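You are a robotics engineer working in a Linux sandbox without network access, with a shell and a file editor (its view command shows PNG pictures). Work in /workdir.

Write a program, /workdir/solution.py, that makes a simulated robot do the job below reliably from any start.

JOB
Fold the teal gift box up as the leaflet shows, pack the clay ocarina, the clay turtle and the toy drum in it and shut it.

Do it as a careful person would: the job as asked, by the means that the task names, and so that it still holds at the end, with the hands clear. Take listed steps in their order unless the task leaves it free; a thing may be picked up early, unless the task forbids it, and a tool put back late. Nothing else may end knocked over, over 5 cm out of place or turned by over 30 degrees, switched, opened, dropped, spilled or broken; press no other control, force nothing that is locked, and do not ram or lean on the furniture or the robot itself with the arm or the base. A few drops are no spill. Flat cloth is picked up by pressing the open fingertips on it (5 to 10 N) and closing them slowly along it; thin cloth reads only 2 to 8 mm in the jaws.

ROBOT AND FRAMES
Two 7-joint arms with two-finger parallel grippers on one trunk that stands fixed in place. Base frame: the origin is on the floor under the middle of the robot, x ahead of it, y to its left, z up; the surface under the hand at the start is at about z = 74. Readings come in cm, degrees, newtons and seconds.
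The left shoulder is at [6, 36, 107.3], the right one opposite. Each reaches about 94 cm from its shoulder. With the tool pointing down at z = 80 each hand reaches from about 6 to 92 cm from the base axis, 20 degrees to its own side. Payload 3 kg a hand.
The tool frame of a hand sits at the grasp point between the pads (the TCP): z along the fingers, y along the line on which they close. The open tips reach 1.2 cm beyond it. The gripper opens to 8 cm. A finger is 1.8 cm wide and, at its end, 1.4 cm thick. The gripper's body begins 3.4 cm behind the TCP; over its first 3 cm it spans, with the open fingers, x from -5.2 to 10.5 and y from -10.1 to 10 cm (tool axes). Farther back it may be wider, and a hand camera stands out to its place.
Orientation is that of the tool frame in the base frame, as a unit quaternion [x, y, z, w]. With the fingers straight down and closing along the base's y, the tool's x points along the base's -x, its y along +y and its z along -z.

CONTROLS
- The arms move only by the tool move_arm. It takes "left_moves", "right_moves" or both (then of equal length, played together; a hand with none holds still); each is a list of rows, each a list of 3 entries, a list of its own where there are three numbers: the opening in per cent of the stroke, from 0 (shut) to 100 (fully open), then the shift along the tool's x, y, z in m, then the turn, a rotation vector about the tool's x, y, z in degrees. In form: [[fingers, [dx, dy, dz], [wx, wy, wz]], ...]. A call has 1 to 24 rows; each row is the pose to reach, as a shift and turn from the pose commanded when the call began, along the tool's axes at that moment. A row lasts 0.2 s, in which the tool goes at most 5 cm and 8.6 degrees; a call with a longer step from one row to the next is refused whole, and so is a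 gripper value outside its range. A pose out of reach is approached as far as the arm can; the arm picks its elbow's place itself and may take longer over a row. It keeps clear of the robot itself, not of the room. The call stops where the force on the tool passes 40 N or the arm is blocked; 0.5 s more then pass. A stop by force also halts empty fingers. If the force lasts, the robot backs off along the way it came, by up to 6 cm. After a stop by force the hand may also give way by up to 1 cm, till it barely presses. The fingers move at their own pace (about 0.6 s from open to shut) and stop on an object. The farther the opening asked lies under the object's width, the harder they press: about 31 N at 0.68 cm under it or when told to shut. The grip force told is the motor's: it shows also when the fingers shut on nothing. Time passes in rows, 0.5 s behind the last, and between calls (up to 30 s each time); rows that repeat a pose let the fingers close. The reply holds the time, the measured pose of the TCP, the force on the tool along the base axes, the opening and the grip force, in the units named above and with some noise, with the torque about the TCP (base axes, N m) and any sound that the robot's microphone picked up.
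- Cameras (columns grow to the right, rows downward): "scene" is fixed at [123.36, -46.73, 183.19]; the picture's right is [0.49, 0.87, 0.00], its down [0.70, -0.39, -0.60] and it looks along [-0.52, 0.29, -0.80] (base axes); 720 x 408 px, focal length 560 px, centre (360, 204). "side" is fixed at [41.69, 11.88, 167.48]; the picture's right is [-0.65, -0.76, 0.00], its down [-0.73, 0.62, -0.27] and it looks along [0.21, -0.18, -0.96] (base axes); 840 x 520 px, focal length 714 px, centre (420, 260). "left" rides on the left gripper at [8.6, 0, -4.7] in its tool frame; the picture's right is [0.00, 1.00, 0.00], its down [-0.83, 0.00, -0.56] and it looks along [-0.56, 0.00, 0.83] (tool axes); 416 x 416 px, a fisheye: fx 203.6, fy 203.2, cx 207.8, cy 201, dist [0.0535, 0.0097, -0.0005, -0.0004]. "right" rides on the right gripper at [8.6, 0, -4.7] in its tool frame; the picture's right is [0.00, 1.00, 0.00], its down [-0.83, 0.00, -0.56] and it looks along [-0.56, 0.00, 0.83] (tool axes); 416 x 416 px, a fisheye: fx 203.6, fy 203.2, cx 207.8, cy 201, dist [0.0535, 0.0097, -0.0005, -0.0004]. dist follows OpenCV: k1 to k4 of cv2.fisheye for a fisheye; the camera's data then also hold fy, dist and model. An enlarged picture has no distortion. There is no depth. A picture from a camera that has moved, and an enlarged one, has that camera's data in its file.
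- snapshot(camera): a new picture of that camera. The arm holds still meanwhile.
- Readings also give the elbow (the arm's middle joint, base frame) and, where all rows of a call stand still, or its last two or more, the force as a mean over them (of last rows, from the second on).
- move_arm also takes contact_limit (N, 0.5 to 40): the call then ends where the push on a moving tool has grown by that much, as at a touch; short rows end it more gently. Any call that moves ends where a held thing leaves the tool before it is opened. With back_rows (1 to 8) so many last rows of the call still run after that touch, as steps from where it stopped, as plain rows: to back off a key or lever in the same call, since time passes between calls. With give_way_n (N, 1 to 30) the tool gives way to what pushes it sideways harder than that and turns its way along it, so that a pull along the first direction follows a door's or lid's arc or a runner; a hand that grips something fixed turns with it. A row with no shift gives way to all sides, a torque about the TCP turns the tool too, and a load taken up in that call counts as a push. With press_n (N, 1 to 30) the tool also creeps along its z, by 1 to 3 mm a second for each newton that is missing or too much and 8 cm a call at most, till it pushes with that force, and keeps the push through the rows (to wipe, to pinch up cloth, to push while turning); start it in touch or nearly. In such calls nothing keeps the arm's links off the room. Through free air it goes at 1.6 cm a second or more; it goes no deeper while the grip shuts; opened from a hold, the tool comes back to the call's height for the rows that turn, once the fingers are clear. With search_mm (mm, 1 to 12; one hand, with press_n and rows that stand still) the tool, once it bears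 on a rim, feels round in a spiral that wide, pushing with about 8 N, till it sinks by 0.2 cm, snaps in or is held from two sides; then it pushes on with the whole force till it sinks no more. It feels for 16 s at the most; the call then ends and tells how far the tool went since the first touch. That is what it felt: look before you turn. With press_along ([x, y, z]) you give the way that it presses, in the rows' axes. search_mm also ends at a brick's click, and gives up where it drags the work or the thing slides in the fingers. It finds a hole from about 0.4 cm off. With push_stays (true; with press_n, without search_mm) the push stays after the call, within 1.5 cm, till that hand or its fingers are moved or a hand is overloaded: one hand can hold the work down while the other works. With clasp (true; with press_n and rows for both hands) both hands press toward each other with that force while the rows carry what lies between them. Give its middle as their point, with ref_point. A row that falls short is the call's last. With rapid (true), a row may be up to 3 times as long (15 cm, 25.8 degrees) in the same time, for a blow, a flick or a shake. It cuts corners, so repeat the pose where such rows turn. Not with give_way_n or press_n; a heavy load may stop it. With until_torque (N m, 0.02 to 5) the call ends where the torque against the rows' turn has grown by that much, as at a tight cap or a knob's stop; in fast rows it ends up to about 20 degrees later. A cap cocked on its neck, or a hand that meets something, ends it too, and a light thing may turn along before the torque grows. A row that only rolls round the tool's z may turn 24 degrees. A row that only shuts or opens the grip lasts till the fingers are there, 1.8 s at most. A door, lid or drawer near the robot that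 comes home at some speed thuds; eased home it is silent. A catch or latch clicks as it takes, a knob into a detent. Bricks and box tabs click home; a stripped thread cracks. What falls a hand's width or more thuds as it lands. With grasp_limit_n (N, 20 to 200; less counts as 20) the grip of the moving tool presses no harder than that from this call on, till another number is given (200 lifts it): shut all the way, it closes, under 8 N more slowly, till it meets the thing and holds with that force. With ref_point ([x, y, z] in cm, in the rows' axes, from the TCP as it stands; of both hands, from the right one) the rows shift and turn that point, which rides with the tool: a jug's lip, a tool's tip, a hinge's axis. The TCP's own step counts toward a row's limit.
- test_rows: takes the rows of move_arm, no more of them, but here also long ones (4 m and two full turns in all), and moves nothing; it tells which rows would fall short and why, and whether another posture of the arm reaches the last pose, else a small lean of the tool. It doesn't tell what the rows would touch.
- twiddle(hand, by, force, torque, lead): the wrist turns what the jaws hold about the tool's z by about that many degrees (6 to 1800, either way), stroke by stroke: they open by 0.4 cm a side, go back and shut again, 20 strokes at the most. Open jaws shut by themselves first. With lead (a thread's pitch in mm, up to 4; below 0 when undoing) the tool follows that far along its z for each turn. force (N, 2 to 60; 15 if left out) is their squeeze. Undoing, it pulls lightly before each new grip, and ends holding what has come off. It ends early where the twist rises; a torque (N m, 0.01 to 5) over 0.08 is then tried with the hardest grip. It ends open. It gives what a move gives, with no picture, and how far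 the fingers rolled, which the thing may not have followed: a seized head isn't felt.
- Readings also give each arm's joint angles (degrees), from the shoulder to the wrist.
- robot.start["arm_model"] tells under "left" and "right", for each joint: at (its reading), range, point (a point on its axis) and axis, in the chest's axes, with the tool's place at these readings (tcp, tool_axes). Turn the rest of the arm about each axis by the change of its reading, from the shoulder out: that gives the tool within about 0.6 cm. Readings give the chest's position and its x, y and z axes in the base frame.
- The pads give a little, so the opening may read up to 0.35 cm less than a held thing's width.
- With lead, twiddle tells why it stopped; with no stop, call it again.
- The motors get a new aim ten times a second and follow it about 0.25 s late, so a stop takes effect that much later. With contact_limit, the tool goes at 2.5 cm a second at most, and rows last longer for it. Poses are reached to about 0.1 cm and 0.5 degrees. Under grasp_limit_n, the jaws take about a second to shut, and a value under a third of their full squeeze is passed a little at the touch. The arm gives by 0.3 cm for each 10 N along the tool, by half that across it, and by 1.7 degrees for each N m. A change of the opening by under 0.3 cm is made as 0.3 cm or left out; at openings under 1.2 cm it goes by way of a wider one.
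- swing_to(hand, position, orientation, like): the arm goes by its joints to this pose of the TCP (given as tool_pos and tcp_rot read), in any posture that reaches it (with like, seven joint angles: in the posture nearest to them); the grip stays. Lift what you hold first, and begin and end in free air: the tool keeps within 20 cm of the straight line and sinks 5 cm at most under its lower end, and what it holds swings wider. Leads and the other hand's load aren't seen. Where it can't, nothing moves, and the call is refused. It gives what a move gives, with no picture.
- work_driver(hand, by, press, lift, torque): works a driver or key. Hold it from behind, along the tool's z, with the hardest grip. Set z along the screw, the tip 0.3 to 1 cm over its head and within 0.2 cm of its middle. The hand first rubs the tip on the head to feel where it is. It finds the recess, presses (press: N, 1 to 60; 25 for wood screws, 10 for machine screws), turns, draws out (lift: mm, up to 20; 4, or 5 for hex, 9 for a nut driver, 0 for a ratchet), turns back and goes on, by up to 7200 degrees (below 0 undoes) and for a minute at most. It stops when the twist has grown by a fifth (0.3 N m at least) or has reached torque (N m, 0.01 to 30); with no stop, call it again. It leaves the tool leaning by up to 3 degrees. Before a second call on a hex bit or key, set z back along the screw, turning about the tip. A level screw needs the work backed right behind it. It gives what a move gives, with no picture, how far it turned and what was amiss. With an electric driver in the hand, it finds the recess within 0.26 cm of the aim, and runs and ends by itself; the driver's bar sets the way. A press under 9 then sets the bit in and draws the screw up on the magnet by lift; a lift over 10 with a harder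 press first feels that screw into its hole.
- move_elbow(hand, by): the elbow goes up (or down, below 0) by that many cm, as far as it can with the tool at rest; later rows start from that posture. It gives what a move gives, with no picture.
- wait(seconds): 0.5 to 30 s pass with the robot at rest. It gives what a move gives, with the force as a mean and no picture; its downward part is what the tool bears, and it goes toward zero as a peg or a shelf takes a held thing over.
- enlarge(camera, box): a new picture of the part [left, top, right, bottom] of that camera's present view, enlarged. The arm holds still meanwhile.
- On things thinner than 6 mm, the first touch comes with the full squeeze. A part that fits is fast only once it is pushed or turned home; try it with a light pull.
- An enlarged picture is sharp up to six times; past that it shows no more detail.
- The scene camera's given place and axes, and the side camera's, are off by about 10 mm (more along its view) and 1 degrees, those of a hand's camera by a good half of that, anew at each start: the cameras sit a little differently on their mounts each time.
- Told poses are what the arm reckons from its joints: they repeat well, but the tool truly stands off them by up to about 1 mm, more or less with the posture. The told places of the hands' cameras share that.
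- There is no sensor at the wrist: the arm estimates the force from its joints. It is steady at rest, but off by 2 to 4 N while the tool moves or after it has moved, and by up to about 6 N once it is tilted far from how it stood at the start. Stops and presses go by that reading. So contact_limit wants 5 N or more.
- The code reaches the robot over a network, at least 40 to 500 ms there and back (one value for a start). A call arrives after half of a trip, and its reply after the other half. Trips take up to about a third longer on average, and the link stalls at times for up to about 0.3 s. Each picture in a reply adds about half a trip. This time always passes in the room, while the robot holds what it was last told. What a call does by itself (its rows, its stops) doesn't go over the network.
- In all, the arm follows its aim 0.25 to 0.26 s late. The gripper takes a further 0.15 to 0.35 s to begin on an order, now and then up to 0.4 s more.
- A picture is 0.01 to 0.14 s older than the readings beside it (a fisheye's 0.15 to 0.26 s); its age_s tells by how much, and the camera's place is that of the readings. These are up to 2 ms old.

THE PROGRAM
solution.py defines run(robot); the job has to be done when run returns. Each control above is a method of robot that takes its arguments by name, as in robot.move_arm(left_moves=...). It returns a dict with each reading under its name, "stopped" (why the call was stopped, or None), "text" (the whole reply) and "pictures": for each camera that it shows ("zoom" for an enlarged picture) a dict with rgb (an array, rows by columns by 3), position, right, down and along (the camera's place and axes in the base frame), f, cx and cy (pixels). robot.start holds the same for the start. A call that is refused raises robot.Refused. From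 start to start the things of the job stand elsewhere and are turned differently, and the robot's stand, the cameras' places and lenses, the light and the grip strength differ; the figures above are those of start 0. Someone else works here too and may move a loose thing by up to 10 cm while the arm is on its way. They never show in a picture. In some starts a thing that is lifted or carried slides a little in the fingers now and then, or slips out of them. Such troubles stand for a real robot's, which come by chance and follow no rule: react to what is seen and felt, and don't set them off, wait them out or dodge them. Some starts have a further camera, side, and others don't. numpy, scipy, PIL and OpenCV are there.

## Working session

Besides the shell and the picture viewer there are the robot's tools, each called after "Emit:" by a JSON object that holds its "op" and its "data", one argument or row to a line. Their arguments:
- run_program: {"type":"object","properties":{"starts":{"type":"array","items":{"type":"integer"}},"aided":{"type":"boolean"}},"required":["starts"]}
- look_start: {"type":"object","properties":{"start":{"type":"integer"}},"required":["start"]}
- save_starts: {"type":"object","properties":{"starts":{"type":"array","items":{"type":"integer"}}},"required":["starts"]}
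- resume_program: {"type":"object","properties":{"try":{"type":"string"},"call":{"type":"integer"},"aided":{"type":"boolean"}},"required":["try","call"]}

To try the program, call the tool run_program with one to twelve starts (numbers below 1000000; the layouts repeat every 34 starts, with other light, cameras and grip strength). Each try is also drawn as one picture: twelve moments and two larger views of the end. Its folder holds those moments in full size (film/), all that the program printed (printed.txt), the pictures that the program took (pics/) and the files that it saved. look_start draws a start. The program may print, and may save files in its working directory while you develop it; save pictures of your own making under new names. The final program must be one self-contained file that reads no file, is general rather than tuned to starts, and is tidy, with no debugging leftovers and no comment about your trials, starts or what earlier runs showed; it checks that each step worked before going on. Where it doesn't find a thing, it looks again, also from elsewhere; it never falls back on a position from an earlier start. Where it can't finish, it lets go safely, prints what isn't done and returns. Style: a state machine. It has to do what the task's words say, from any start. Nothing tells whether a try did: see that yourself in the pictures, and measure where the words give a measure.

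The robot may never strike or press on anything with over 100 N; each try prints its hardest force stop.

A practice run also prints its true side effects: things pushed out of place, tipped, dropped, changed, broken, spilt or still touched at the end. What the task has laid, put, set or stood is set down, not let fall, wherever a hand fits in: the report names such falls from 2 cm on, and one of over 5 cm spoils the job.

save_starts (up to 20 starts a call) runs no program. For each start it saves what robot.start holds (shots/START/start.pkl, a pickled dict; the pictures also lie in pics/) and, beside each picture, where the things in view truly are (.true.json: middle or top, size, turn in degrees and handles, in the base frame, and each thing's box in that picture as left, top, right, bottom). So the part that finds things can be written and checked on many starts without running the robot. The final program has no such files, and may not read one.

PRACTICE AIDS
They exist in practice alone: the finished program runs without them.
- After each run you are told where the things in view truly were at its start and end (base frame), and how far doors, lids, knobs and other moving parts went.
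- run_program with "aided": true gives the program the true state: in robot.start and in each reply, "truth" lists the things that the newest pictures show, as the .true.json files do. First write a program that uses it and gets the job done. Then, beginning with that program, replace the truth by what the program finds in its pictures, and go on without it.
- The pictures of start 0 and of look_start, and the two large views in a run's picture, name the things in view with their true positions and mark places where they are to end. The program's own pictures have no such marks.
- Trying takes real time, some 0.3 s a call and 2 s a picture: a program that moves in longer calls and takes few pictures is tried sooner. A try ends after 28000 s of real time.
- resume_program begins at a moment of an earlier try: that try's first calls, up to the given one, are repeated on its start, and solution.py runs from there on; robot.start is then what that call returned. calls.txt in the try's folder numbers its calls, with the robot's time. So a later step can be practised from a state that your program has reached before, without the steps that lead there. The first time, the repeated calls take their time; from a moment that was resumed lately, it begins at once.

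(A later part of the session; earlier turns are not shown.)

```bash
cd /workdir && sed -n 250,480p src/f_steps.py
```

```text
        hand, other = roles(box)
        head, crease = outward(hand), Crease(box, 270, 12.45, INNER_EDGE - 12.45, (0, 0))

        def at(angle):
            """The finger rises with the edge: a downward drag would fold the inner wall before the wall top."""
            out, z = crease.on_panel(angle, crease.length)
            lag = np.interp(angle, (10, 25, 60, 100), (0.8, 0.6, 0.2, 0.6))
            return crease.finger_back(out, z - lag, head, np.interp(angle, (10, 45, 100), (10, 17, 15)))

        self.hold_lid_flat(box, other)
        self.arms.go(hand, crease.finger_back(crease.length + 1, 14, head))
        if box.folds['wall top'] + box.folds['inner wall'] < 14:
            self.lift_edge(hand, crease, head, 4.5, 52)
        self.arms.go(hand, *[crease.finger_back(crease.length + 0.8, z, head, 10) for z in (2.2, 0.3)], at(10))
        self.arms.go(hand, *map(at, steps(10, 100, 4)))
        self.arms.go(hand, *map(at, steps(100, 45, 10)))

    def raise_front(self, box):
        """Grips the inner wall and carries the front wall up by it."""
        arms, (hand, other) = self.arms, roles(box)

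        def pose(y, z, opening, tilt=0.0):
            return box.pose((0, y, z), outward(hand), 4, SIDE[hand] * tilt, opening)

        def carried(angle):
            tilt = np.interp(angle, (0, 30, 90), (0, 10, 15))
            y = -END_AT - WALL * cosd(angle) + np.interp(angle, (0, 20, 70, 90), (-0.33, 0, 0.18, 0))
            return pose(y + 2.25 * sind(tilt), SKIN + WALL * sind(angle) + 2.25 * cosd(tilt), 0, tilt)

        self.hold_lid_flat(box, other)
        arms.go(hand, pose(-13.9, 14, 8), pose(-13.9, 2.2, 8))
        arms.go(hand, *[pose(-12.6 - opening / 6, 2.4 - opening / 40, opening) for opening in steps(8, 1, 0.5)])
        self.take_wall(hand, carried(0))
        arms.go(hand, *map(carried, steps(0, 87, 3)))
        arms.go(hand, *[pose(-7 - opening / 2, 7.6, opening) for opening in steps(0, 8, 1)], pose(-11, 14, 8))

    def hold_ears(self, box, hand):
        """Draws both back ears in and down: that holds the tray, with its sides upright and all ears low."""
        arms = self.arms
        y = np.mean([box.local(box.face(side + ' back ear', (12.55 * s, 10.7)))[1] for side, s in SIDE.items()])
        pose = box.pose((0, y, 5), 90, 32, 0, 8)
        arms.go(hand, over(pose, 14), over(pose, 6.7))
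        arms.touch(hand, over(pose, 4.5))
        arms.press(hand, 14, [arms.raised(hand, 0, opening) for opening in np.repeat((7.3, 6.6, 5.8, 5), 4)])
        arms.press(hand, 16, stay=True)
        if arms.tips(hand)[2] < TABLE + 4.3:
            raise Failed('the %s hand slipped off the ears' % hand)

    def tuck_front(self, box):
        """Sweeps the inner wall over the ears and down into the tray, and fastens it there."""
        arms, (hand, other) = self.arms, roles(box)
        s = SIDE[hand]

        def leading(y, z, opening=4.6, tilt=0.0):
            """The back of the finger that faces the lid is there; the hand tilts toward the front."""
            return box.pose((3 * s, y, z), outward(hand), 2, -s * tilt, opening, aside=s * (opening / 2 + FINGER))

        if box.folds['wall top'] + box.folds['inner wall'] < 70:
            keys = (-14.5, 7.3), (-11, 7.6), (-9, 8), (-6, 7.9), (-3.5, 7), (-3, 5.8)
        else:
            keys = (-6, 7.2, 8, 25), (1, 7.6, 8, 25), (-2, 6.2, 4.8, 15)
        arms.go(hand, lifted(leading(*keys[0]), 7))
        self.hold_ears(box, other)
        arms.go(hand, leading(*keys[0]))
        arms.go(hand, *[leading(*key) for key in keys[1:]], step=0.6, turn=3)
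        if not arms.go(hand, leading(-2.8, 4.5, 4.2), leading(-3.1, 1.25, 4.2), step=0.3, contact_limit=28):
            self.seat_tabs(box)
        arms.go(hand, *[arms.aim[hand]._replace(opening=4.6)] * 3, leading(-3.3, 8), leading(-9, 12))
        arms.go(other, arms.raised(other, 3), step=1)

    def straddling(self, box, opening, tilt=0.0):
        hand = roles(box)[0]
        return box.pose((3 * SIDE[hand], -6.83, 1.25), outward(hand), 2, SIDE[hand] * tilt, opening)

    def seat_tabs(self, box):
        """Pinches the inner wall to the front wall, rocking it over the base, and presses its tabs home by the palm."""
        arms, hand = self.arms, roles(box)[0]
        arms.go(hand, *[self.straddling(box, opening) for opening in np.repeat((3.4, 2.6, 1.8), 3)], grasp_limit_n=40)
        for _ in range(6):
            width = arms.grip(hand, self.straddling(box, 0), 40)
            if width <= 1.1:
                break
            arms.go(hand, *[self.straddling(box, 0, tilt) for tilt in (3, 6, 6, 3, 0, -3, -3, 0, 0)], grasp_limit_n=40)
        if 0.7 < width <= 1.1:
            lightly = self.straddling(box, width - 0.2)
            arms.go(hand, *[lightly] * 6)
            arms.touch(hand, lifted(lightly, -1), step=0.15)
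            arms.press(hand, 20, [arms.aim[hand]] * 6)
            arms.press(hand, 16, [arms.raised(hand, 0, 2.0)] * 6)

    def reseat_tabs(self, box):
        hand, astride = roles(box)[0], self.straddling(box, 4.2)
        self.arms.go(hand, over(astride, 14), over(astride, 6))
        self.arms.go(hand, astride, step=0.5, contact_limit=10)
        self.seat_tabs(box)
        self.arms.go(hand, *[self.arms.raised(hand, 0, 4.2)] * 3, over(astride, 12))

    def lid_holder(self, box, hand, spot, angle, clear=0.0):
        """The pose that holds the lid at that spot (U, Y and the hand's lean) while it slopes by that angle."""
        s, (u, y, lean) = SIDE[hand], spot
        point = vec(END_AT, 0.3 + HALF_WIDTH * sind(lean)) + (y - END_AT) * unit(angle) + clear * unit(angle + 90)
        return box.pose((u * s, *point), outward(hand), lean, -s * min(angle, box.lid_slope(), 30), 4)

    def hold_lid(self, box, hand, spot):
        """Presses the lid, which may slope up, flat to the table."""
        way = [self.lid_holder(box, hand, spot, angle) for angle in steps(box.lid_slope() + 12, 5, 4)]
        self.arms.go(hand, over(way[0], 18), *way)
        self.hold(hand, self.lid_holder(box, hand, spot, 0, 0.15), 24)

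    def release_lid(self, box, hand, spot):
        top = box.lid_slope() + 8
        self.arms.go(hand, *[self.lid_holder(box, hand, spot, angle) for angle in steps(0, top, 3)],
                     self.lid_holder(box, hand, spot, top, 8))

    def hold_tray(self, box, hand):
        pose = tray_holder(box, hand)
        self.arms.go(hand, over(pose, 16))
        self.hold(hand, pose, 15)

    def bend_flap(self, box):
        """Folds the flap just past upright: it has to stay springy to hold the lid shut."""
        (other, hand), spot = roles(box), (5.2, 17, 18)
        head, crease = outward(hand), Crease(box, 90, FLAP_AT - 0.1, FLAP, (4.4 * SIDE[hand], 0))
        ready = crease.finger_back(FLAP + 1.5, 4, head, 0, 3)
        beside = ready._replace(place=ready.place + 9 * SIDE[hand] * box.axes[:, 0])
        self.arms.set_elbows(ELBOWS_OUT)
        self.hold_lid(box, other, spot)
        self.arms.go(hand, over(beside, 14), beside, ready)
        if box.folds['flap'] < 14:
            self.lift_edge(hand, crease, head, 8)
        self.push_over(hand, crease, lambda out, z, angle: crease.finger_back(
            out, z, head, np.interp(angle, (15, 50, 100), (8, 15, 10)), np.interp(angle, (30, 90), (0, 8))), 100)
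        self.arms.go(hand, ready, beside, over(beside, 14))
        self.release_lid(box, other, spot)

    def push_ears(self, box, hand):
        """Pushes both back ears in once more: one that stands out a little would wedge the back wall."""
        def pose(y, z=2.8):
            return box.pose((0, y, z), 90, 25, 0, 6)

        self.arms.go(hand, pose(12, 16), pose(12))
        self.arms.go(hand, pose(5.4), step=0.8)
        self.arms.go(hand, pose(9), pose(12, 12), step=2)

    def raise_back(self, box):
        """Carries the back wall upright by the flap, lets the lid sink back and folds the flap over again."""
        arms, (other, hand) = self.arms, roles(box)
        s, pinch = SIDE[hand], 1.5
        back, lid = (box.folds['back wall'], box.folds['lid']) if box.lid_slope() > 5 else (0.0, 0.0)

        def carried(angle, bend, tilt, opening=0.0):
            point = vec(END_AT, SKIN) + WALL * unit(angle) + (LID - 0.05) * unit(angle + bend) + pinch * unit(90 + tilt)
            return box.pose((3 * s, *point + opening / 8 * unit(tilt)), outward(hand), 10, -s * tilt, opening)

        first = min(back + lid, 20)
        self.hold_tray(box, other)
        if back < 10:
            self.push_ears(box, hand)
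        arms.go(hand, over(carried(back, lid, first, 8), 20), *[carried(back, lid, first, o) for o in steps(8.5, 1, 0.5)])
        self.take_wall(hand, carried(back, lid, first))
        pinch += arms.measured(hand).place[2] - carried(back, lid, first).place[2]
        arms.go(hand, *[carried(angle, np.clip(0.3 * angle, lid, 6), np.interp(angle, (back, 50), (first, 14)))
                        for angle in steps(back, 92, 2)])
        arms.go(hand, *[carried(angle, 0, np.interp(angle, (22, 70), (31, 14))) for angle in steps(92, 22, 3)])
        arms.go(hand, *[carried(22 + opening, 0, 31 - 1.5 * opening, opening) for opening in steps(0, 7, 1)])
        arms.go(hand, arms.raised(hand, 7))

    def fold_wing(self, box, hand):
        """Folds this hand's wing right over, so that it then stays upright."""
        crease, spot = Crease(box, outward(hand), WING_AT, WING, (0, 20.2)), (4.7, 19.6, 7)
        self.arms.set_elbows(ELBOWS_OUT)
        self.hold_lid(box, OTHER[hand], spot)
        self.arms.go(hand, crease.finger_side(WING + 4.5, 14, 9), crease.finger_side(WING + 2.5, 4, 9))
        if box.folds[hand + ' wing'] < 14:
            self.arms.go(hand, crease.finger_back(WING + 2.2, 4, 90))
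            self.lift_edge(hand, crease, 90, 8)
        self.push_over(hand, crease, lambda out, z, _: crease.finger_side(out, z, 9), 175)
        self.arms.go(hand, self.arms.raised(hand, 4), box.pose((18 * SIDE[hand], 14, 16), outward(hand)))
        self.release_lid(box, OTHER[hand], spot)

    def swing_lid(self, box):
        """Swings the lid over by its flap, till it is ajar."""
        arms, (other, hand) = self.arms, roles(box)
        pushing = Lid(box, hand).pushing
        back, lid, flap = box.folds['back wall'], box.folds['lid'], np.clip(box.folds['flap'], 38, 56)
        first, upright, ajar = (back, lid, flap, 10, 2), (88, 30, 61, 10, 3.6), (89, 54, 57, -16, 3.6)
        if back + lid >= 110:
            arms.go(hand, lifted(pushing(*ajar), 12))
            arms.go(hand, pushing(*ajar), step=0.6)
            return
        self.hold_tray(box, other)
        behind = pushing(*first)._replace(place=pushing(*first).place + 1.5 * box.axes[:, 1])
        arms.go(hand, lifted(behind, 8), behind, pushing(*first))
        keys = [key for key in ((48, 16, 60, 15, 3), (70, 22, 62, 15, 3.6)) if sum(key[:2]) > back + lid + 18]
        arms.go(hand, *through(pushing, first, (back + 6, lid + 5, flap + 8, 12, 2), *keys, upright))
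        arms.go(other, arms.raised(other, 1), box.pose((18.7 * SIDE[other], -6, 9), 270, 20, 0, 8))
        arms.go(hand, *through(pushing, upright, ajar))

    def tuck_flap(self, box):
        """Bends the flap in, with the other hand behind the box as a stop, and starts it down inside the front wall."""
        arms, (other, hand) = self.arms, roles(box)
        lid, s = Lid(box, hand), SIDE[other]

        def backstop(y, z, u=0.0, lean=33):
            return box.pose((s * u, y, z), 90, lean, 0, 8)

        arms.go(other, box.pose((26 * s, 2, 14), outward(other), opening=8), backstop(14, 12, 22, 10),
                backstop(12.5, 6), backstop(10, 4))
        arms.go(other, backstop(8.05, 4), step=0.4)
        arms.go(hand, *through(lid.tucking, (89, 54, 57, 0.8, 0.8), (89, 56, 70, 1.2, 0.7), (89, 58, 85, 1.8, 0.4),
                               (89, 60, 107, 2.4, 0.2), (89, 68, 107, 2.6, 0)))
        jammed = arms.go(hand, *through(lid.tucking, (89, 68, 107, 2.6, 0), (89, 77, 107, 2.6, 0)), contact_limit=14)
        if not jammed:
            arms.go(hand, *through(lid.closing, (89, 77, -35, 3.1), (89, 78, -12, 4), (89, 80, 5, 4.6)))
        arms.go(other, backstop(11, 4.2), backstop(14, 14, 20, 10))
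        if jammed:
            raise Failed('the flap caught on the front wall')

    def press_lid(self, box):
        """Pushes the lid level with the rim, and no deeper."""
        arms, hand = self.arms, roles(box)[1]
        way = through(Lid(box, hand).closing, (89, 80, 5, 4.6), (88.5, 86, 5, 4.6), (88.5, 92.5, 4, 4.6))
        if box.lid_slope() >= 160:
            arms.go(hand, lifted(way[0], 10), lifted(way[0], 2.5))
        arms.go(hand, *way, step=0.2)
        arms.go(hand, arms.raised(hand, 1.5), step=0.4)
```

```bash
cd /workdir && cat src/g_job.py
```

```text
# ---------------------------------------------------------------- the job

WIDE, CLOSE = [53, 46, 363, 356], [128, 116, 288, 276]      # parts of a hand camera's picture
SIDES = ['left side', 'right side']
EARS = [hand + end for hand in HANDS for end in (' back ear', ' front ear')]
FRONT = ['front wall', 'wall top', 'inner wall']
TRAY = dict.fromkeys(SIDES + EARS + FRONT, 90)
TOP = ['back wall', 'lid', 'flap', 'left wing', 'right wing']
OVERVIEWS = [{'left': ((62, 15, 30), 180, -34), 'right': ((59, -15, 30), 180, -34)},
             {'left': ((64, 8, 29), 0, 0), 'right': ((67, -24, 29), 0, 0)},
             {'left': ((70, 12, 30), 90, -10), 'right': ((70, -18, 30), 270, 10)}]


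class Job:
    """The state machine. Each state acts, looks at the result and names the state that follows."""

    def __init__(self, robot):
        self.robot = robot
        self.arms = Arms(robot)
        self.folder = Folder(self.arms)
        self.mounts = {hand: np.zeros(6) for hand in HANDS}
        self.box = self.desk = None
        self.toys = {}
        self.loose = []         # creases that may have moved since the last look
        self.expected = {}      # where the step under way should leave them

    # -- looking

    def view(self, hand, part=WIDE):
        picture = self.robot.enlarge(camera=hand, box=part)['pictures']['zoom']
        view = View(hand, picture, self.arms.measured(hand).axes)
        view.mount(self.mounts[hand])
        return view

    def rise(self):
        """Takes both hands up and a little apart, clear of the box."""
        arms = self.arms
        low = TABLE + 16 - min(arms.tips(hand)[2] for hand in HANDS)
        if low > 1:
            heights = {hand: np.clip(TABLE + 30 - arms.tips(hand)[2], 0, low) for hand in HANDS}
            arms.move({hand: [arms.shifted(hand, height * vec(0, 0.25 * SIDE[hand], 1))] for hand, height in heights.items()})

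    def views_from(self, poses):
        self.rise()
        self.arms.move({hand: [pose] * 3 for hand, pose in poses.items()})
        self.arms.set_elbows(ELBOWS_UP)
        return [self.view(hand) for hand in HANDS]

    def overview(self, index):
        return self.views_from({hand: Frame(0, 0).pose(*spot, opening=8) for hand, spot in OVERVIEWS[index].items()})

    def views_of_box(self):
        span = self.box.local(self.box.refolded(self.expected).edges())[:, 1]
        return self.views_from({hand: self.box.pose((15 * SIDE[hand], (span.min() + span.max()) / 2, 28),
                                                    outward(hand), opening=8) for hand in HANDS})

    def match(self, views):
        """The box that explains these views best, starting from what was last seen and what was expected."""
        guesses = [self.box.refolded(self.expected), self.box][:2 if self.expected else 1]
        best = min((fit_box(views, guess, self.loose) for guess in guesses), key=lambda box: misfit(views, box))
        if misfit(views, best) > 0.06:
            found = [fit_box(views, box, self.loose) for guess in guesses for box in search_box(views, guess.folds)]
            best = min([best, *found], key=lambda box: misfit(views, box))
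        return best

    def look(self):
        """Finds the box and the toys anew. A box that has moved far is looked at again from its new place."""
        for attempt in range(4):
            views = self.views_of_box() if attempt != 2 else self.overview(0)
            found = self.match(views)
            good = misfit(views, found) < 0.2
            moved = np.linalg.norm((found.origin - self.box.origin))
            if good:
                self.move_box(found)
                self.expected = {}
                self.see_toys(views)
                if moved < 5 and attempt != 2:
                    return
        raise Failed('the box is not to be made out')

    def move_box(self, box):
        """Notes where the box is now, and with it the toys that are packed."""
        old, new = Frame(*self.box.stand), Frame(*box.stand)
        for name in KINDS.keys() - self.unpacked():
            place, heading = self.toys[name]
            self.toys[name] = Toy(new.world(old.local(place)), heading + box.stand[2] - self.box.stand[2])
        self.box = box

    def see_toys(self, views):
        """Notes where the toys are; one that these views don't show keeps its place."""
        seen = {name: find_toy(views, kind, self.desk, self.box) for name, kind in KINDS.items()}
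        self.toys.update({name: toy for name, toy in seen.items() if toy})
        return [name for name, toy in seen.items() if toy]

    def folded(self, names, least):
        return all(self.box.folds[name] > least for name in names)

    # -- states

    def survey(self):
        """Finds the flat blank, and by it the true mounts of the cameras; then the table and the toys."""
        views = self.overview(0)
        found = search_box(views, {})
        if not found:
            found = search_box(self.overview(2), {})
        if not found:
            raise Failed('the blank is not in sight')
        self.box = min(found, key=lambda box: misfit(views, box))
        views += self.views_of_box() + self.overview(1)
        box, mounts = calibrate(views, self.box)
        if max(np.median(np.abs(view.gaps(box, view.skyline(box)))) for view in views) > 0.8:
            raise Failed('the views of the blank disagree')
        self.box, self.mounts, self.desk = box, mounts, Desk(views, box)
        self.see_toys(views)
        return 'place'

    def site(self, phase, always=False):
        """Slides the box if the phase can't well be done where it stands. Tells whether it did."""
        loose_toys = {name: toy for name, toy in self.toys.items() if name in self.unpacked()}
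        siting = Siting(self.box, phase, self.desk, loose_toys)
        trouble = siting.trouble(self.box.stand, phase) + lack(6, abs(self.box.stand[2] - siting.yaw))
        if trouble < 1.2 and not always:
            return False
        goal = siting.best()
        if np.abs(goal - self.box.stand).max() < 1.5 or not always and siting.trouble(goal, phase) > trouble - 0.8:
            return False
        self.folder.slide(self.box, goal)
        self.move_box(Box(*goal, self.box.folds))
        self.look()
        return True

    def place(self):
        return 'place' if self.site('tray', always=True) and self.site('tray') else 'sides'

    def sides(self):
        self.loose = SIDES
        hands = [hand for hand in ('right', 'left') if not self.folded([hand + ' side'], 73)]
        if not hands:
            return 'ears'
        if not self.site('tray'):
            self.expected = {hands[0] + ' side': 82}
            self.folder.fold_side(self.box, hands[0])
            self.look()
        return 'sides'

    def ears(self):
        self.loose = SIDES + EARS
        if not self.folded(SIDES, 62):
            self.expected = dict.fromkeys(SIDES, 76)
            self.folder.square_sides(self.box)
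            self.look()
            return 'ears'
        for hand in ('right', 'left'):
            ends = {end: hand + name for end, name in ((1, ' back ear'), (-1, ' front ear'))
                    if not self.folded([hand + name], 62)}
            if ends:
                if not self.site('tray'):
                    self.expected = dict.fromkeys(ends.values(), 84)
                    self.folder.fold_ears(self.box, hand, ends)
                    self.look()
                return 'ears'
        return 'front wall'

    def front_wall(self):
        self.loose = SIDES + FRONT
        folds = self.box.folds
        if folds['front wall'] > 22:
            return 'inner wall'
        if self.site('tray'):
            return 'front wall'
        if folds['wall top'] + folds['inner wall'] < 30:
            self.expected = {'wall top': 32, 'inner wall': 13}
            self.folder.curl_front(self.box)
        else:
            self.expected = {'front wall': 40}
            self.folder.raise_front(self.box)
        self.look()
        return 'front wall'

    def inner_wall(self):
        self.loose = SIDES + FRONT
        if self.folded(['front wall'], 80):
            return 'tabs'
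        if not self.site('tray'):
            self.expected, self.arms.clicks = TRAY, 0
            self.folder.tuck_front(self.box)
            self.look()
        return 'inner wall'

    def tabs(self):
        """The wall may stand wedged though its tabs are not in their slots: only their click tells."""
        if not self.folded(['front wall'], 80):
            return 'inner wall'
        if self.arms.clicks:
            self.box = self.box.refolded(TRAY)
            return 'back wall'
        self.expected = {'front wall': 52, 'wall top': 54, 'inner wall': 55}
        self.folder.reseat_tabs(self.box)
        self.look()
        return 'tabs'

    def back_wall(self):
        self.loose = TOP
        if self.folded(['back wall'], 12) and self.folded(['flap'], 36):
            return 'wings'
        if self.site('lid'):
            return 'back wall'
        if not self.folded(['flap'], 22):
            self.expected = {'flap': 50}
            self.folder.bend_flap(self.box)
        else:
            self.expected = {'back wall': 23, 'lid': 8, 'flap': 46}
            self.folder.raise_back(self.box)
        self.look()
        return 'back wall'

    def wings(self):
        hands = [hand for hand in HANDS if not self.folded([hand + ' wing'], 86)]
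        if not hands:
            return 'pack'
        if not self.site('lid'):
            self.expected = {hands[0] + ' wing': 93}
            self.folder.fold_wing(self.box, hands[0])
            self.look()
        return 'wings'

    def unpacked(self):
        return [name for name in KINDS if name not in self.toys or not stowed(name, self.toys[name], self.box, 0.4)]

    def pack(self):
        if not self.unpacked():
            return 'shut'
        name = self.unpacked()[0]
        if name not in self.toys:
            if not any(name in self.see_toys(self.overview(index)) for index in range(len(OVERVIEWS))):
                raise Failed('the %s is not in sight' % name)
        else:
            self.lay_in(name, *self.pick_up(name))
            self.look()
        return 'pack'

    def surroundings(self, name):
        others = {other: toy for other, toy in self.toys.items() if other != name}
        return others, np.vstack([self.desk.obstacles, self.box.edges(), toy_points(others)])

    def pick_up(self, name):
        """Goes to the toy, takes a last close look at it and grips it. Gives the hand and where it is to go."""
        arms = self.arms
        others, points = self.surroundings(name)
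        slots = {hand: slot(name, hand, self.box, others, points) for hand in HANDS}
        ways = grasps(name, self.toys[name], points)
        hand = min(ways, key=lambda hand: ways[hand][0] + slots[hand][0])
        pose = ways[hand][1]
        self.folder.stand_aside(OTHER[hand])
        above = pose._replace(place=pose.place - 9 * pose.axes[:, 2])
        arms.go(hand, over(above, 20), above, above, above)
        planned = self.toys.pop(name)
        toy = find_toy([self.view(hand, CLOSE)], KINDS[name], self.desk, self.box)
        if toy:
            self.toys[name] = toy
        if not toy or np.linalg.norm(toy.place - planned.place) > 1.5:
            raise Failed('the %s is not where it was seen' % name)
        pose = pose._replace(place=pose.place + toy.place - planned.place)
        arms.go(hand, pose._replace(place=pose.place - 2.8 * pose.axes[:, 2]), step=2.5)
        if arms.touch(hand, pose, step=0.5) and arms.aim[hand].place[2] > pose.place[2] + 0.7:
            raise Failed('the fingers met something beside the %s' % name)
        if arms.grip(hand, arms.aim[hand], 22) < 2.5:
            raise Failed('the %s was missed' % name)
        return hand, slots[hand][1]

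    def lay_in(self, name, hand, goal):
        arms, width = self.arms, self.arms.opening(hand)
        _, points = self.surroundings(name)
        start = arms.aim[hand]
        rolling = 2.4 * start.axes[2, 0]    # a toy that was taken at a slant lands tilted and rolls back
        goal = Pose(goal.place + rolling * goal.axes[:, 0], goal.axes, 0.0)
        for height in np.arange(7.5, 18, 1.5):
            way = [over(start, height), over(goal, height)]
            if all(clearance(pose._replace(opening=width), points, KINDS[name].radius) > 1
                   for pose in arms.between(hand, *way)):
                break
        del self.toys[name]
        for poses, step in ((way, 2.5), ([lifted(goal, 1.5)], 1.5)):
            arms.go(hand, *poses, step=step, turn=7)
            if not arms.holds_toy(hand):
                raise Failed('the %s has slipped out' % name)
        arms.touch(hand, lifted(goal, -0.6), step=0.25)
        arms.go(hand, *[arms.aim[hand]._replace(opening=min(8.0, arms.opening(hand) + 0.9))] * 4)
        arms.go(hand, arms.raised(hand, 6), step=1.5)

    def shut(self):
        """The lid springs back to well under 160 degrees unless its flap is in."""
        slope = self.box.lid_slope()
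        if slope > 178:
            return 'done'
        if slope < 110 and self.site('shut'):
            return 'shut'
        self.expected = {'back wall': 88, 'lid': 93, 'flap': 90}
        if slope < 160:
            self.folder.swing_lid(self.box)
            self.folder.tuck_flap(self.box)
        self.folder.press_lid(self.box)
        self.look()
        return 'shut'

    # -- running

    def let_go(self):
        """After a mishap: sets down what is carried, frees the hands that grip and then lifts both clear."""
        arms = self.arms

        def free(hand):
            if arms.holds_toy(hand):
                arms.touch(hand, over(arms.aim[hand], GRASP_LEVEL), step=0.5)
            if arms.grips(hand):
                arms.go(hand, *[arms.raised(hand, 0, min(8.0, arms.opening(hand) + 1))] * 3)
            arms.go(hand, arms.raised(hand, 3), step=1)

        for action in (*[partial(free, hand) for hand in sorted(HANDS, key=arms.grips, reverse=True)],
                       self.rise, arms.unwind):
            try:
                action()
            except (Failed, self.robot.Refused) as error:
                print('While letting go:', error)

    def run(self, state='survey'):
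        visits = Counter()
        while state != 'done':
            visits[state] += 1
            if visits[state] > VISITS[state]:
                self.let_go()
                print('Not done:', ', '.join(list(VISITS)[list(VISITS).index(state):]))
                return
            try:
                if self.arms.upset and self.desk:
                    self.look()
                self.arms.upset = False
                state = getattr(self, state.replace(' ', '_'))()
            except (Failed, self.robot.Refused) as error:
                print('Trouble with %s: %s' % (state, error))
                self.let_go()
                self.arms.upset = True
        print('The box is folded, packed and shut.')


VISITS = {'survey': 4, 'place': 4, 'sides': 9, 'ears': 8, 'front wall': 8, 'inner wall': 8, 'tabs': 6, 'back wall': 9,
          'wings': 7, 'pack': 14, 'shut': 9}


def run(robot):
    Job(robot).run()
```

```bash
cd /workdir && cat src/d_eyes.py
```

```text
# ---------------------------------------------------------------- pictures

def disc(radius):
    return cv2.getStructuringElement(cv2.MORPH_ELLIPSE, (2 * radius + 1,) * 2)


def morph(mask, operation, radius):
    return cv2.morphologyEx(mask.astype(np.uint8), operation, disc(radius)) > 0


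def sample(image, pixels):
    return map_coordinates(image, pixels[:, ::-1].T, order=1, mode='nearest')


class View:
    """An undistorted picture of a hand's camera, sorted by colour."""

    def __init__(self, hand, picture, tool_axes):
        self.hand, self.tool_axes = hand, tool_axes
        self.told = vec(*picture['position']), np.c_[picture['right'], picture['down'], picture['along']]
        self.f, self.centre = picture['f'], vec(picture['cx'], picture['cy']) - 0.5
        self.rgb = cv2.GaussianBlur(picture['rgb'].astype(np.float32), (0, 0), 0.7)
        self.hue, self.saturation, self.value = cv2.split(cv2.cvtColor(self.rgb / 255, cv2.COLOR_RGB2HSV))
        red, green, blue = cv2.split(self.rgb)
        tint = (green + blue) / 2 - red - 0.04 * green
        foreign = morph((self.saturation < 0.2) | (self.hue < 150) & (self.hue > 70) | (self.hue > 208)
                        & (self.hue < 260), cv2.MORPH_OPEN, 2)
        self.unknown = morph(foreign, cv2.MORPH_DILATE, 2)
        self.teal = morph((tint > 0) & ~foreign, cv2.MORPH_OPEN, 1)
        fine = (cv2.resize(tint, None, fx=3, fy=3) > 0).astype(np.uint8)
        fine &= cv2.resize(morph(self.teal, cv2.MORPH_DILATE, 1).astype(np.uint8), None, fx=3, fy=3)
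        outside, inside = (cv2.distanceTransform(mask, cv2.DIST_L2, 5) for mask in (1 - fine, fine))
        self.gap = (outside - inside + fine - 0.5)[1::3, 1::3] / 3
        self.mount(np.zeros(6))

    def mount(self, error):
        """Corrects the told camera by a shift and a turn in the tool's axes."""
        place, axes = self.told
        self.eye = place + self.tool_axes @ error[:3]
        self.axes = Rotation.from_rotvec(self.tool_axes @ np.radians(error[3:])).as_matrix() @ axes

    def project(self, points):
        seen = (points - self.eye) @ self.axes
        return self.centre + self.f * seen[..., :2] / np.maximum(seen[..., 2:], 1)

    def floor(self, pixels, z):
        """Where the rays through these pixels meet the level z."""
        rays = np.c_[(pixels - self.centre) / self.f, np.ones(len(pixels))] @ self.axes.T
        return self.eye + rays * (z - self.eye[2]) / np.minimum(rays[:, 2:], -0.05)

    def shows(self, pixels):
        return np.all((pixels > 2) & (pixels < vec(*self.hue.shape[::-1]) - 3), axis=-1)

    def silhouette(self, box):
        mask = np.zeros(self.hue.shape, np.uint8)
        for name, panel in PANELS.items():
            corners = self.project(box.face(name, panel.outline, self.eye))
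            cv2.fillPoly(mask, [np.round(corners * 16).astype(np.int32)], 1, shift=4)
        return morph(mask, cv2.MORPH_CLOSE, 1)

    def skyline(self, box):
        """For each panel, the points of its rim that lie on the outline of the whole box."""
        filled = self.silhouette(box).astype(np.float32)
        depth = cv2.distanceTransform(filled.astype(np.uint8), cv2.DIST_L2, 3)
        picks = {}
        for name, (points, outward) in RIMS.items():
            pixels = self.project(box.face(name, points, self.eye))
            beyond = self.project(box.face(name, points + 0.5 * outward, self.eye))
            keep = (sample(depth, pixels) < 1.6) & (sample(depth, beyond) < sample(depth, pixels) + 0.2)
            picks[name] = points[keep & self.shows(pixels) & (sample(self.unknown.astype(np.float32), pixels) < 0.5)]
        return picks

    def gaps(self, box, picks):
        """How many pixels each of those points lies off the teal outline."""
        return sample(self.gap, self.project(np.vstack([box.face(n, p, self.eye) for n, p in picks.items()])))


def misfit(views, box):
    """The share of the box's silhouettes that disagrees with the teal in the pictures."""
    wrong = area = 0
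    for view in views:
        drawn = view.silhouette(box)
        _, labels = cv2.connectedComponents(view.teal.astype(np.uint8))
        teal = np.isin(labels, labels[drawn & view.teal])
        teal = morph(teal, cv2.MORPH_CLOSE, 2)
        wrong += np.sum((drawn & ~binary_fill_holes(teal) | teal & ~drawn) & ~view.unknown)
        area += np.sum(drawn & ~view.unknown)
    return wrong / max(area, 1)


def fit(views, build, start, spread, slacks):
    """Adjusts the numbers from which build makes the box till its outline lies on the teal one."""
    numbers = start
    for slack in slacks:
        box = build(numbers)
        picks = [view.skyline(box) for view in views]

        def residuals(values):
            trial = build(values)
            gaps = np.concatenate([view.gaps(trial, pick) for view, pick in zip(views, picks)]) / slack
            return np.r_[np.sign(gaps) * np.sqrt(np.log1p(gaps ** 2)), (values - start) / spread]

        for _ in range(3):
            now = residuals(numbers)
            slopes = np.array([residuals(numbers + nudge) - now for nudge in np.diag(spread) / 100]).T * 100
            step = np.linalg.lstsq(slopes, -now, rcond=None)[0] * spread
            numbers = min((numbers + share * step for share in (0.0, 0.3, 1.0, 2.0)),
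                          key=lambda values: np.sum(residuals(values) ** 2))
    return numbers


def fit_box(views, guess, loose, slacks=(8, 4, 2, 1)):
    """Fits the box's stand and the loose creases."""
    def build(values):
        return Box(*values[:3], {**guess.folds, **dict(zip(loose, values[3:]))})

    start = np.r_[guess.stand, [guess.folds[name] for name in loose]]
    return build(fit(views, build, start, np.r_[4, 4, 10, [20] * len(loose)], slacks))


def search_box(views, folds):
    """Finds the box, folded like that, anywhere on the table by the biggest teal patch of each view."""
    found = []
    flat = np.vstack([Box(0, 0, 90, folds).face(name, RIMS[name][0]) for name in PANELS])[:, :2]
    behind = -(flat[:, 0].min() + flat[:, 0].max()) / 2
    for view in views:
        count, labels, stats, _ = cv2.connectedComponentsWithStats(view.teal.astype(np.uint8))
        if count < 2:
            continue
        pixels = np.argwhere(labels == 1 + np.argmax(stats[1:, cv2.CC_STAT_AREA]))[:, ::-1]
        (x, y), size, angle = cv2.minAreaRect(view.floor(pixels, TABLE + 1)[:, :2].astype(np.float32))
        for way in (angle + 90 * (size[0] < size[1]) + turn for turn in (0, 180)):
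            found.append(fit_box(views, Box(*(vec(x, y) - behind * unit(way)), way - 90, folds), [], (16, 8, 4)))
    return found


def calibrate(views, box):
    """Fits the flat blank and the mounts of both cameras together."""
    def build(values):
        for view in views:
            view.mount(values[3:].reshape(2, 6)[HANDS.index(view.hand)])
        return Box(*values[:3], box.folds)

    spread = np.r_[4, 4, 10, np.tile([0.5, 0.5, 0.5, 0.6, 0.6, 0.6], 2)]
    numbers = fit(views, build, np.r_[box.stand, np.zeros(12)], spread, (6, 3, 1.5, 1, 1))
    return build(numbers), dict(zip(HANDS, numbers[3:].reshape(2, 6)))


# ---------------------------------------------------------------- toys and table

Kind = namedtuple('Kind', 'hues level bulge sizes radius slot')
Toy = namedtuple('Toy', 'place heading')
KINDS = {
    'clay ocarina': Kind(((208, 260, 0.15), (198, 330, 0.06)), 1.2, 1.1, (2.55, 1.9), 2.7, (-3.4, 1.6)),
    'clay turtle': Kind(((70, 150, 0.15), (54, 140, 0.15)), 1.2, 1.0, (2.15, 1.8), 3.3, (2.9, 1.6)),
    'toy drum': Kind(None, 2.2, 0.0, (2.05, 2.05), 2.1, (-0.6, -2.9)),
}


def toy_masks(view, kind):
    """The pixels of that toy's colour, by more than one measure, since the light tints it. The drum's head is white."""
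    def coloured(low, high, least):
        return (view.hue > low) & (view.hue < high) & (view.saturation > least) & (view.value > 0.2 * usual)

    usual = np.median(view.value[view.saturation > 0.35])
    if kind.hues:
        return [coloured(*hues) for hues in kind.hues]
    clay = np.any([coloured(*other.hues[0]) for other in KINDS.values() if other.hues], axis=0)
    return [(view.saturation < pale) & (view.value > 0.75 * usual) & ~clay for pale in (0.31, 0.2)]


def patches(mask):
    """The outlines of the mask's solid patches."""
    mask = morph(binary_fill_holes(morph(morph(mask, cv2.MORPH_OPEN, 1), cv2.MORPH_CLOSE, 2)), cv2.MORPH_OPEN, 3)
    return cv2.findContours(mask.astype(np.uint8), cv2.RETR_EXTERNAL, cv2.CHAIN_APPROX_NONE)[0]


def whiteness(view, outline):
    """How many times whiter a patch is than what lies round it."""
    middle, white = outline.mean(axis=0), view.rgb.min(axis=2)
    inside, outside = (np.percentile(sample(white, middle + scale * (outline - middle)), 70) for scale in (0.6, 1.5))
    return inside / max(outside, 1)


def sightings(view, kind, floor):
    """The patches that look like that toy standing on this floor, each with how far off its size is."""
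    for contour in [contour for mask in toy_masks(view, kind) for contour in patches(mask)]:
        hull = cv2.convexHull(contour)
        pixels = hull[:, 0].astype(float)
        if not view.shows(pixels).all() or cv2.contourArea(contour) < 0.8 * cv2.contourArea(hull):
            continue
        m = cv2.moments(view.floor(pixels, floor + kind.level)[:, :2].astype(np.float32))
        if m['m00'] < 4:
            continue
        place = vec(m['m10'] / m['m00'], m['m01'] / m['m00'], floor)
        slant = (place - view.eye)[:2] / (view.eye[2] - floor - kind.level) * kind.bulge
        squares, ways = np.linalg.eigh(4 * vec((m['mu20'], m['mu11']), (m['mu11'], m['mu02'])) / m['m00']
                                       - np.outer(slant, slant))
        off = np.abs(np.sqrt(np.abs(squares[::-1])) - kind.sizes).max()
        if off < 0.6 and (kind.hues or whiteness(view, contour[:, 0].astype(float)) > 1.4):
            yield off + np.linalg.norm(place - view.eye) / 100, Toy(place, np.degrees(np.arctan2(*ways[::-1, 1])))


class Desk:
    """The clear part of the table: its near and right edges, and what stands round it."""

    CELL = 0.5
    GRID = np.dstack(np.meshgrid(np.arange(10, 110, CELL), np.arange(-55, 55, CELL), [TABLE], indexing='ij'))

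    def __init__(self, views, box):
        shape = self.GRID.shape[:2]
        clear, votes = np.zeros(shape, bool), np.zeros(shape)
        for view in views:
            drawn = view.silhouette(box)
            round_it = morph(drawn, cv2.MORPH_DILATE, 14) & ~drawn & (view.saturation > 0.3)
            like = ((np.abs(view.hue - np.median(view.hue[round_it])) < 6)
                    & (view.saturation > 0.6 * np.median(view.saturation[round_it])))
            pixels = view.project(self.GRID.reshape(-1, 3))
            wood, card, shown = ((view.shows(pixels) & (sample(mask.astype(np.float32), pixels) > 0.5)).reshape(shape)
                                 for mask in (morph(like, cv2.MORPH_OPEN, 3), drawn, ~drawn & ~view.unknown))
            clear |= wood | card
            votes += 2 * wood - 1.0 * shown
        row, column = self.cell(box.origin)
        first_row = np.argmin(np.cumsum(votes[:row, column:column + 40].sum(axis=1))) + 1
        first_column = np.argmin(np.cumsum(votes[first_row:row + 30, :column].sum(axis=0))) + 1
        self.near, self.right = self.GRID[first_row, first_column, :2]
        clear[:first_row] = clear[:, :first_column] = False
        _, labels = cv2.connectedComponents(morph(morph(clear, cv2.MORPH_CLOSE, 1), cv2.MORPH_OPEN, 2).astype(np.uint8))
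        self.clear = morph(labels == labels[row, column], cv2.MORPH_CLOSE, 8)
        border = morph(self.clear, cv2.MORPH_DILATE, 1) & ~self.clear
        border[:first_row + 6] = border[:, :first_column + 6] = False
        feet = self.GRID[border][::3]
        self.obstacles = np.vstack([feet + vec(0, LEAFLET_LEAN * z, z) for z in (1, 5, 9, 13, 17)])

    def cell(self, place):
        index = np.round((place[:2] - self.GRID[0, 0, :2]) / self.CELL).astype(int)
        return tuple(np.clip(index, 0, vec(*self.GRID.shape[:2]).astype(int) - 1))

    def holds(self, place):
        return self.clear[self.cell(place)]


def find_toy(views, kind, desk, box):
    """The best sighting of that toy on the table or on the card, or None."""
    seen = [found for view in views for found in sightings(view, kind, TABLE) if desk.holds(found[1].place)]
    if not seen:
        return None
    toy = min(seen, key=lambda found: found[0])[1]
    if np.all(np.abs(box.local(toy.place)[:2]) < (SIDE_AT, END_AT)):
        seen = [found for view in views for found in sightings(view, kind, TABLE + 2 * SKIN)
                if np.linalg.norm(found[1].place - toy.place) < 2]
    return min(seen, key=lambda found: found[0])[1] if seen else toy
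```

```bash
cd /workdir && cat src/e_plan.py; cat build.py; cat ov.sh
```

```text
# ---------------------------------------------------------------- planning

PHASES = ('tray', 'lid', 'shut')


def outward(hand):
    """The heading, in the box's frame, that turns a hand's camera to its own side."""
    return 90 - 90 * SIDE[hand]


def roles(box):
    """The hand that works at the front wall and the one that works at the lid. The right one takes the far end."""
    return ('left', 'right') if box.mirror else ('right', 'left')


def flat_lid_holder(box, hand):
    """The pose that pins the flat lid. The right hand leans far back, since its arm passes the front wall."""
    lean = 6 if hand == 'left' else 20
    return box.pose((2.8 * SIDE[hand], 16.5, 0.55 + HALF_WIDTH * sind(lean)), 90, lean, -12 * SIDE[hand])


def tray_holder(box, hand):
    """The pose that holds the tray down by one finger on a side wall's top."""
    return box.pose((SIDE_AT * SIDE[hand], -3.5, WALL + 0.45), 270, 20, 0, 8, aside=-4.62 * SIDE[hand])


def clearance(pose, points, load=0.0):
    """The least distance from the hand, and a toy of that radius in it, to any of the points."""
    if not len(points):
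        return np.inf
    half = pose.opening / 2
    low = vec((-1, half, -1), (-1, half, -3.4), (-3, 0, -30), (-5.2, 0, -30), (-6, 0, -30), (-load, 0, -0.6))
    high = vec((1, half + 1.4, TIP), (1, half + 2.2, -1), (3, 10.2, -3.4), (10.5, 3, -3.4), (6, 6, -9), (load, load, 1.7))
    seen = (points - pose.place) @ pose.axes
    seen[:, 1] = np.abs(seen[:, 1])
    beyond = np.maximum(np.maximum(low[:, None] - seen, seen - high[:, None]), 0)[:6 if load else 5]
    return np.sqrt((beyond ** 2).sum(axis=2).min())


def toy_points(toys):
    """Points that fill the toys' bodies."""
    points = [toy.place + vec(*reach * KINDS[name].sizes[0] * unit(way), z) for name, toy in toys.items()
              for way in range(0, 360, 30) for reach, z in ((1.1, 1.2), (0.6, 2.2))]
    return vec(*points).reshape(-1, 3)


def lack(have, want):
    return max(0.0, want - have)


def key_poses(box, phase):
    """The farthest-flung poses of a phase of the folding, and the stretch of the box that needs table under it."""
    front, lid = roles(box)
    f, l = SIDE[front], SIDE[lid]
    if phase == 'tray':
        poses = [(front, box.pose((0, -19.5, 0), outward(front))),
                 (front, box.pose((0, -16.5, 3.7), outward(front), 0, -17 * f)),
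                 (lid, flat_lid_holder(box, lid)),
                 (lid, box.pose((0, 7.4, 5), 90, 32, 0, 8))]
        for hand, s in SIDE.items():
            poses += [(hand, box.pose((15 * s, 0, 0), 90)), (hand, box.pose((14.5 * s, 0, 1), outward(hand), 8)),
                      *[(hand, box.pose((5.4 * s, y, 2.6), outward(hand), 8, 0, 7)) for y in (-6.5, 6.5)]]
        return poses, (-13, 18)
    poses = [(front, tray_holder(box, front))]
    if phase == 'shut':
        return poses + [(front, box.pose((0, 12.5, 6), 90, 33, 0, 8)),
                        (lid, box.pose((3 * l, -4.5, 7.5), outward(lid), 8, -35 * l, 3)),
                        (lid, box.pose((3 * l, 27, 11), outward(lid), 8, 10 * l))], (-9, 10)
    poses += [(lid, box.pose((4.4 * l, 32, 0), outward(lid))), (lid, box.pose((13.4 * l, 32.6, 4), outward(lid))),
              (lid, box.pose((4.4 * l, 29.7, 3.3), outward(lid), 0, 15 * l))]
    for hand, s in SIDE.items():
        poses += [(hand, box.pose((13.7 * s, 20.2, 0), 90)), (hand, box.pose((13.2 * s, 20.2, 1), outward(hand), 9)),
                  (hand, box.pose((14.9 * s, 20.2, 4), 90 - 40 * s)), (hand, box.pose((18 * s, 14, 16), outward(hand))),
                  (hand, box.pose((4.7 * s, 19.6, 0.4), outward(hand), 7, 0, 4))]
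    return poses, (-9, 23.5)


class Siting:
    """Rates places for the box: in reach, on the table and clear of everything else.

    The box stands square to the robot. To be shut it needs its lid toward the robot, and turns by the right for that.
    """

    def __init__(self, box, phase, desk, toys):
        self.box, self.phase, self.desk, self.toys = box, phase, desk, toys
        self.yaw = 90 + 180 * (np.round((box.stand[2] - 90) / 180) - (box.mirror and phase == 'shut'))
        self.mirror = sind(self.yaw) < 0
        self.later = PHASES[PHASES.index(phase) + 1:len(PHASES) - self.mirror]
        self.rim = box.local(box.edges())
        self.toy_points = toy_points(toys)

    def trouble(self, stand, phase):
        """By how many cm, in all, that stand falls short for the phase."""
        frame = Frame(*stand, self.mirror)
        poses, span = key_poses(frame, phase)
        corners = frame.world([(u, y, 0) for u in (-9.5, 9.5) for y in span])
        return (lack(corners[:, 0].min(), self.desk.near) + lack(corners[:, 1].min(), self.desk.right)
                + sum(lack(REACH, stretch(hand, pose)) for hand, pose in poses)
                + lack(min(pose.place[0] for _, pose in poses), ELBOW_ROOM)
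                + lack(min(clearance(pose, self.desk.obstacles) for hand, pose in poses if hand == 'left'), 2)
                + 3 * lack(min(clearance(pose, self.toy_points) for _, pose in poses), 1))

    def shove(self, stand):
        """How far the card would push into the toys on its way to that stand."""
        worst = 0.0
        for share in np.linspace(0.2, 1, 5):
            rim = Frame(*self.box.stand + share * (stand - self.box.stand), self.mirror).world(self.rim)
            for name, toy in self.toys.items():
                gap = np.linalg.norm((rim - toy.place)[:, :2], axis=1).min()
                inside = cv2.pointPolygonTest(cv2.convexHull(rim[:, :2].astype(np.float32)), toy.place[:2], False) > 0
                worst = max(worst, lack(-gap if inside else gap, KINDS[name].radius + 0.5))
        return worst

    def best(self):
        def cost(place):
            stand = vec(*place, self.yaw)
            return (self.trouble(stand, self.phase) + 0.3 * sum(self.trouble(stand, phase) for phase in self.later)
                    + 0.5 * self.shove(stand) + 0.01 * np.linalg.norm(place - self.box.stand[:2])
                    + 0.03 * lack(place[1] - self.desk.right, 13) + 0.1 * lack(place[1], -18) + 0.03 * lack(place[0], 52))

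        place = min((vec(x, y) for x in range(42, 70, 4) for y in range(-28, 4, 4)), key=cost)
        for size in (2, 1, 0.5):
            place = min((place + size * vec(x, y) for x in (-1, 0, 1) for y in (-1, 0, 1)), key=cost)
        return vec(*place, self.yaw)


def within_wrist(hand, pose):
    return abs(hand_angles(hand, pose.axes)[0] - MID_HEADING[hand]) < 158


def grasps(name, toy, points):
    """For each hand, the best way to take the toy and its cost. Far toys are taken with the hand leaning back."""
    kind, spot = KINDS[name], Frame(*toy.place[:2], z=toy.place[2])
    best = {}
    for hand in HANDS:
        for head in toy.heading + np.arange(0, 360, 15):
            for lean in range(0, -41, -8):
                for opening in (7.2, 5.8):
                    pose = spot.pose((0, 0, GRASP_LEVEL + 0.95 * sind(-lean)), head, lean, 0, opening)
                    pose = pose._replace(place=pose.place + vec(*unit(head), 0) * 0.6 * sind(-lean))
                    cost = (3 * lack(REACH, stretch(hand, pose)) - lean / 12 + 0.4 * (7.2 - opening) + 0.3 * (hand == 'right')
                            + (kind.sizes[0] > kind.sizes[1]) * 3 * sind(head - toy.heading) ** 2)
                    if within_wrist(hand, pose) and cost < best.get(hand, (np.inf,))[0]:
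                        cost += 5 * lack(clearance(pose, points), 1.5)
                        best[hand] = min(best.get(hand, (np.inf,)), (cost, pose), key=lambda option: option[0])
    return best


def stowed(name, toy, box, slack=0.0):
    """Whether the toy lies in the tray, clear of where the wings and the flap go."""
    u, y, _ = box.local(toy.place)
    size = KINDS[name].sizes[0] - slack
    return abs(u) + size < 6.5 and -5.6 < y - size and y + size < 6.7


def slot(name, hand, box, others, points):
    """The best pose in which that hand can lay the toy in the tray, and its cost."""
    kind = KINDS[name]
    best = np.inf, None
    for u in kind.slot[0] + np.arange(-7, 7.1, 0.5):
        for y in kind.slot[1] + np.arange(-6, 6.1, 0.5):
            place = box.world((u, y, 0))
            if not stowed(name, Toy(place, 0), box, slack=-0.3):
                continue
            base = 0.2 * np.hypot(u - kind.slot[0], y - kind.slot[1]) + 5 * sum(
                lack(np.linalg.norm((place - toy.place)[:2]), kind.sizes[0] + KINDS[other].sizes[0] + 0.8)
                for other, toy in others.items())
            for head in range(0, 360, 90):
                pose = box.pose((u, y, 2 * SKIN + GRASP_LEVEL), head, 0, 0, 2 * kind.sizes[1] + 0.8)
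                cost = (base + 3 * lack(REACH, stretch(hand, pose))
                        + 5 * lack(6.5 - abs(u), kind.radius if head % 180 == 0 else 0))
                if within_wrist(hand, pose) and cost < best[0]:
                    cost += 5 * lack(clearance(pose._replace(place=pose.place + vec(0, 0, 1)), points), 0.6)
                    best = min(best, (cost, pose), key=lambda option: option[0])
    return best


#!/usr/bin/env python3
"""build.py final | dev [truth] [stop=STATE] [trouble=N] [ck=RUNDIR:CALL[:STOP],...] [fine=f,g] [x=file]"""
import sys,glob,base64,re
src=''.join(open(f).read() for f in sorted(glob.glob('/workdir/src/*.py')))
a=sys.argv[1:]; kv=dict(x.split('=') for x in a if '=' in x)
if a[0]=='dev':
    res=[]
    for ck in kv['ck'].split(',') if 'ck' in kv else []:
        d,c0,*stop=ck.split(':')
        t=float(re.search(r'STATE .* call %s t(\d+)'%c0,open('/workdir/runs/%s/log.txt'%d).read()).group(1))
        res.append((t,int(c0),stop[0].replace('_',' ') if stop else None,base64.b64encode(open('/workdir/runs/%s/ck%03d.pkl'%(d,int(c0)),'rb').read()).decode()))
    src+='\n\nUSE_TRUTH=%r; STOP_AT=%r; MAX_TROUBLE=%s; FINE=%r; RESUME=%r\n'%('truth' in a,kv.get('stop','').replace('_',' '),kv.get('trouble',0),kv.get('fine','').split(',') if 'fine' in kv else None,res)+open('/workdir/dev/hook.py').read()
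if 'x' in kv: src+='\n'+open('/workdir/'+kv['x']).read()
compile(src,'solution.py','exec'); open('/workdir/solution.py','w').write(src); print(len(src.splitlines()),'lines')
#!/bin/bash
# ov.sh RUNPREFIX : short overview of each start
for r in /workdir/runs/$1_*; do echo "== $(basename $r): $(grep -E '^STATE' $r/log.txt | awk '{n=$2; if($3!="call") n=$2 substr($3,1,1); printf "%s%s ", substr(n,1,2) substr(n,length(n),1), ":" $(NF-1)}')"; grep -E '^##|Traceback|Error' $r/log.txt | cut -c1-150; grep END $r/log.txt; done
```

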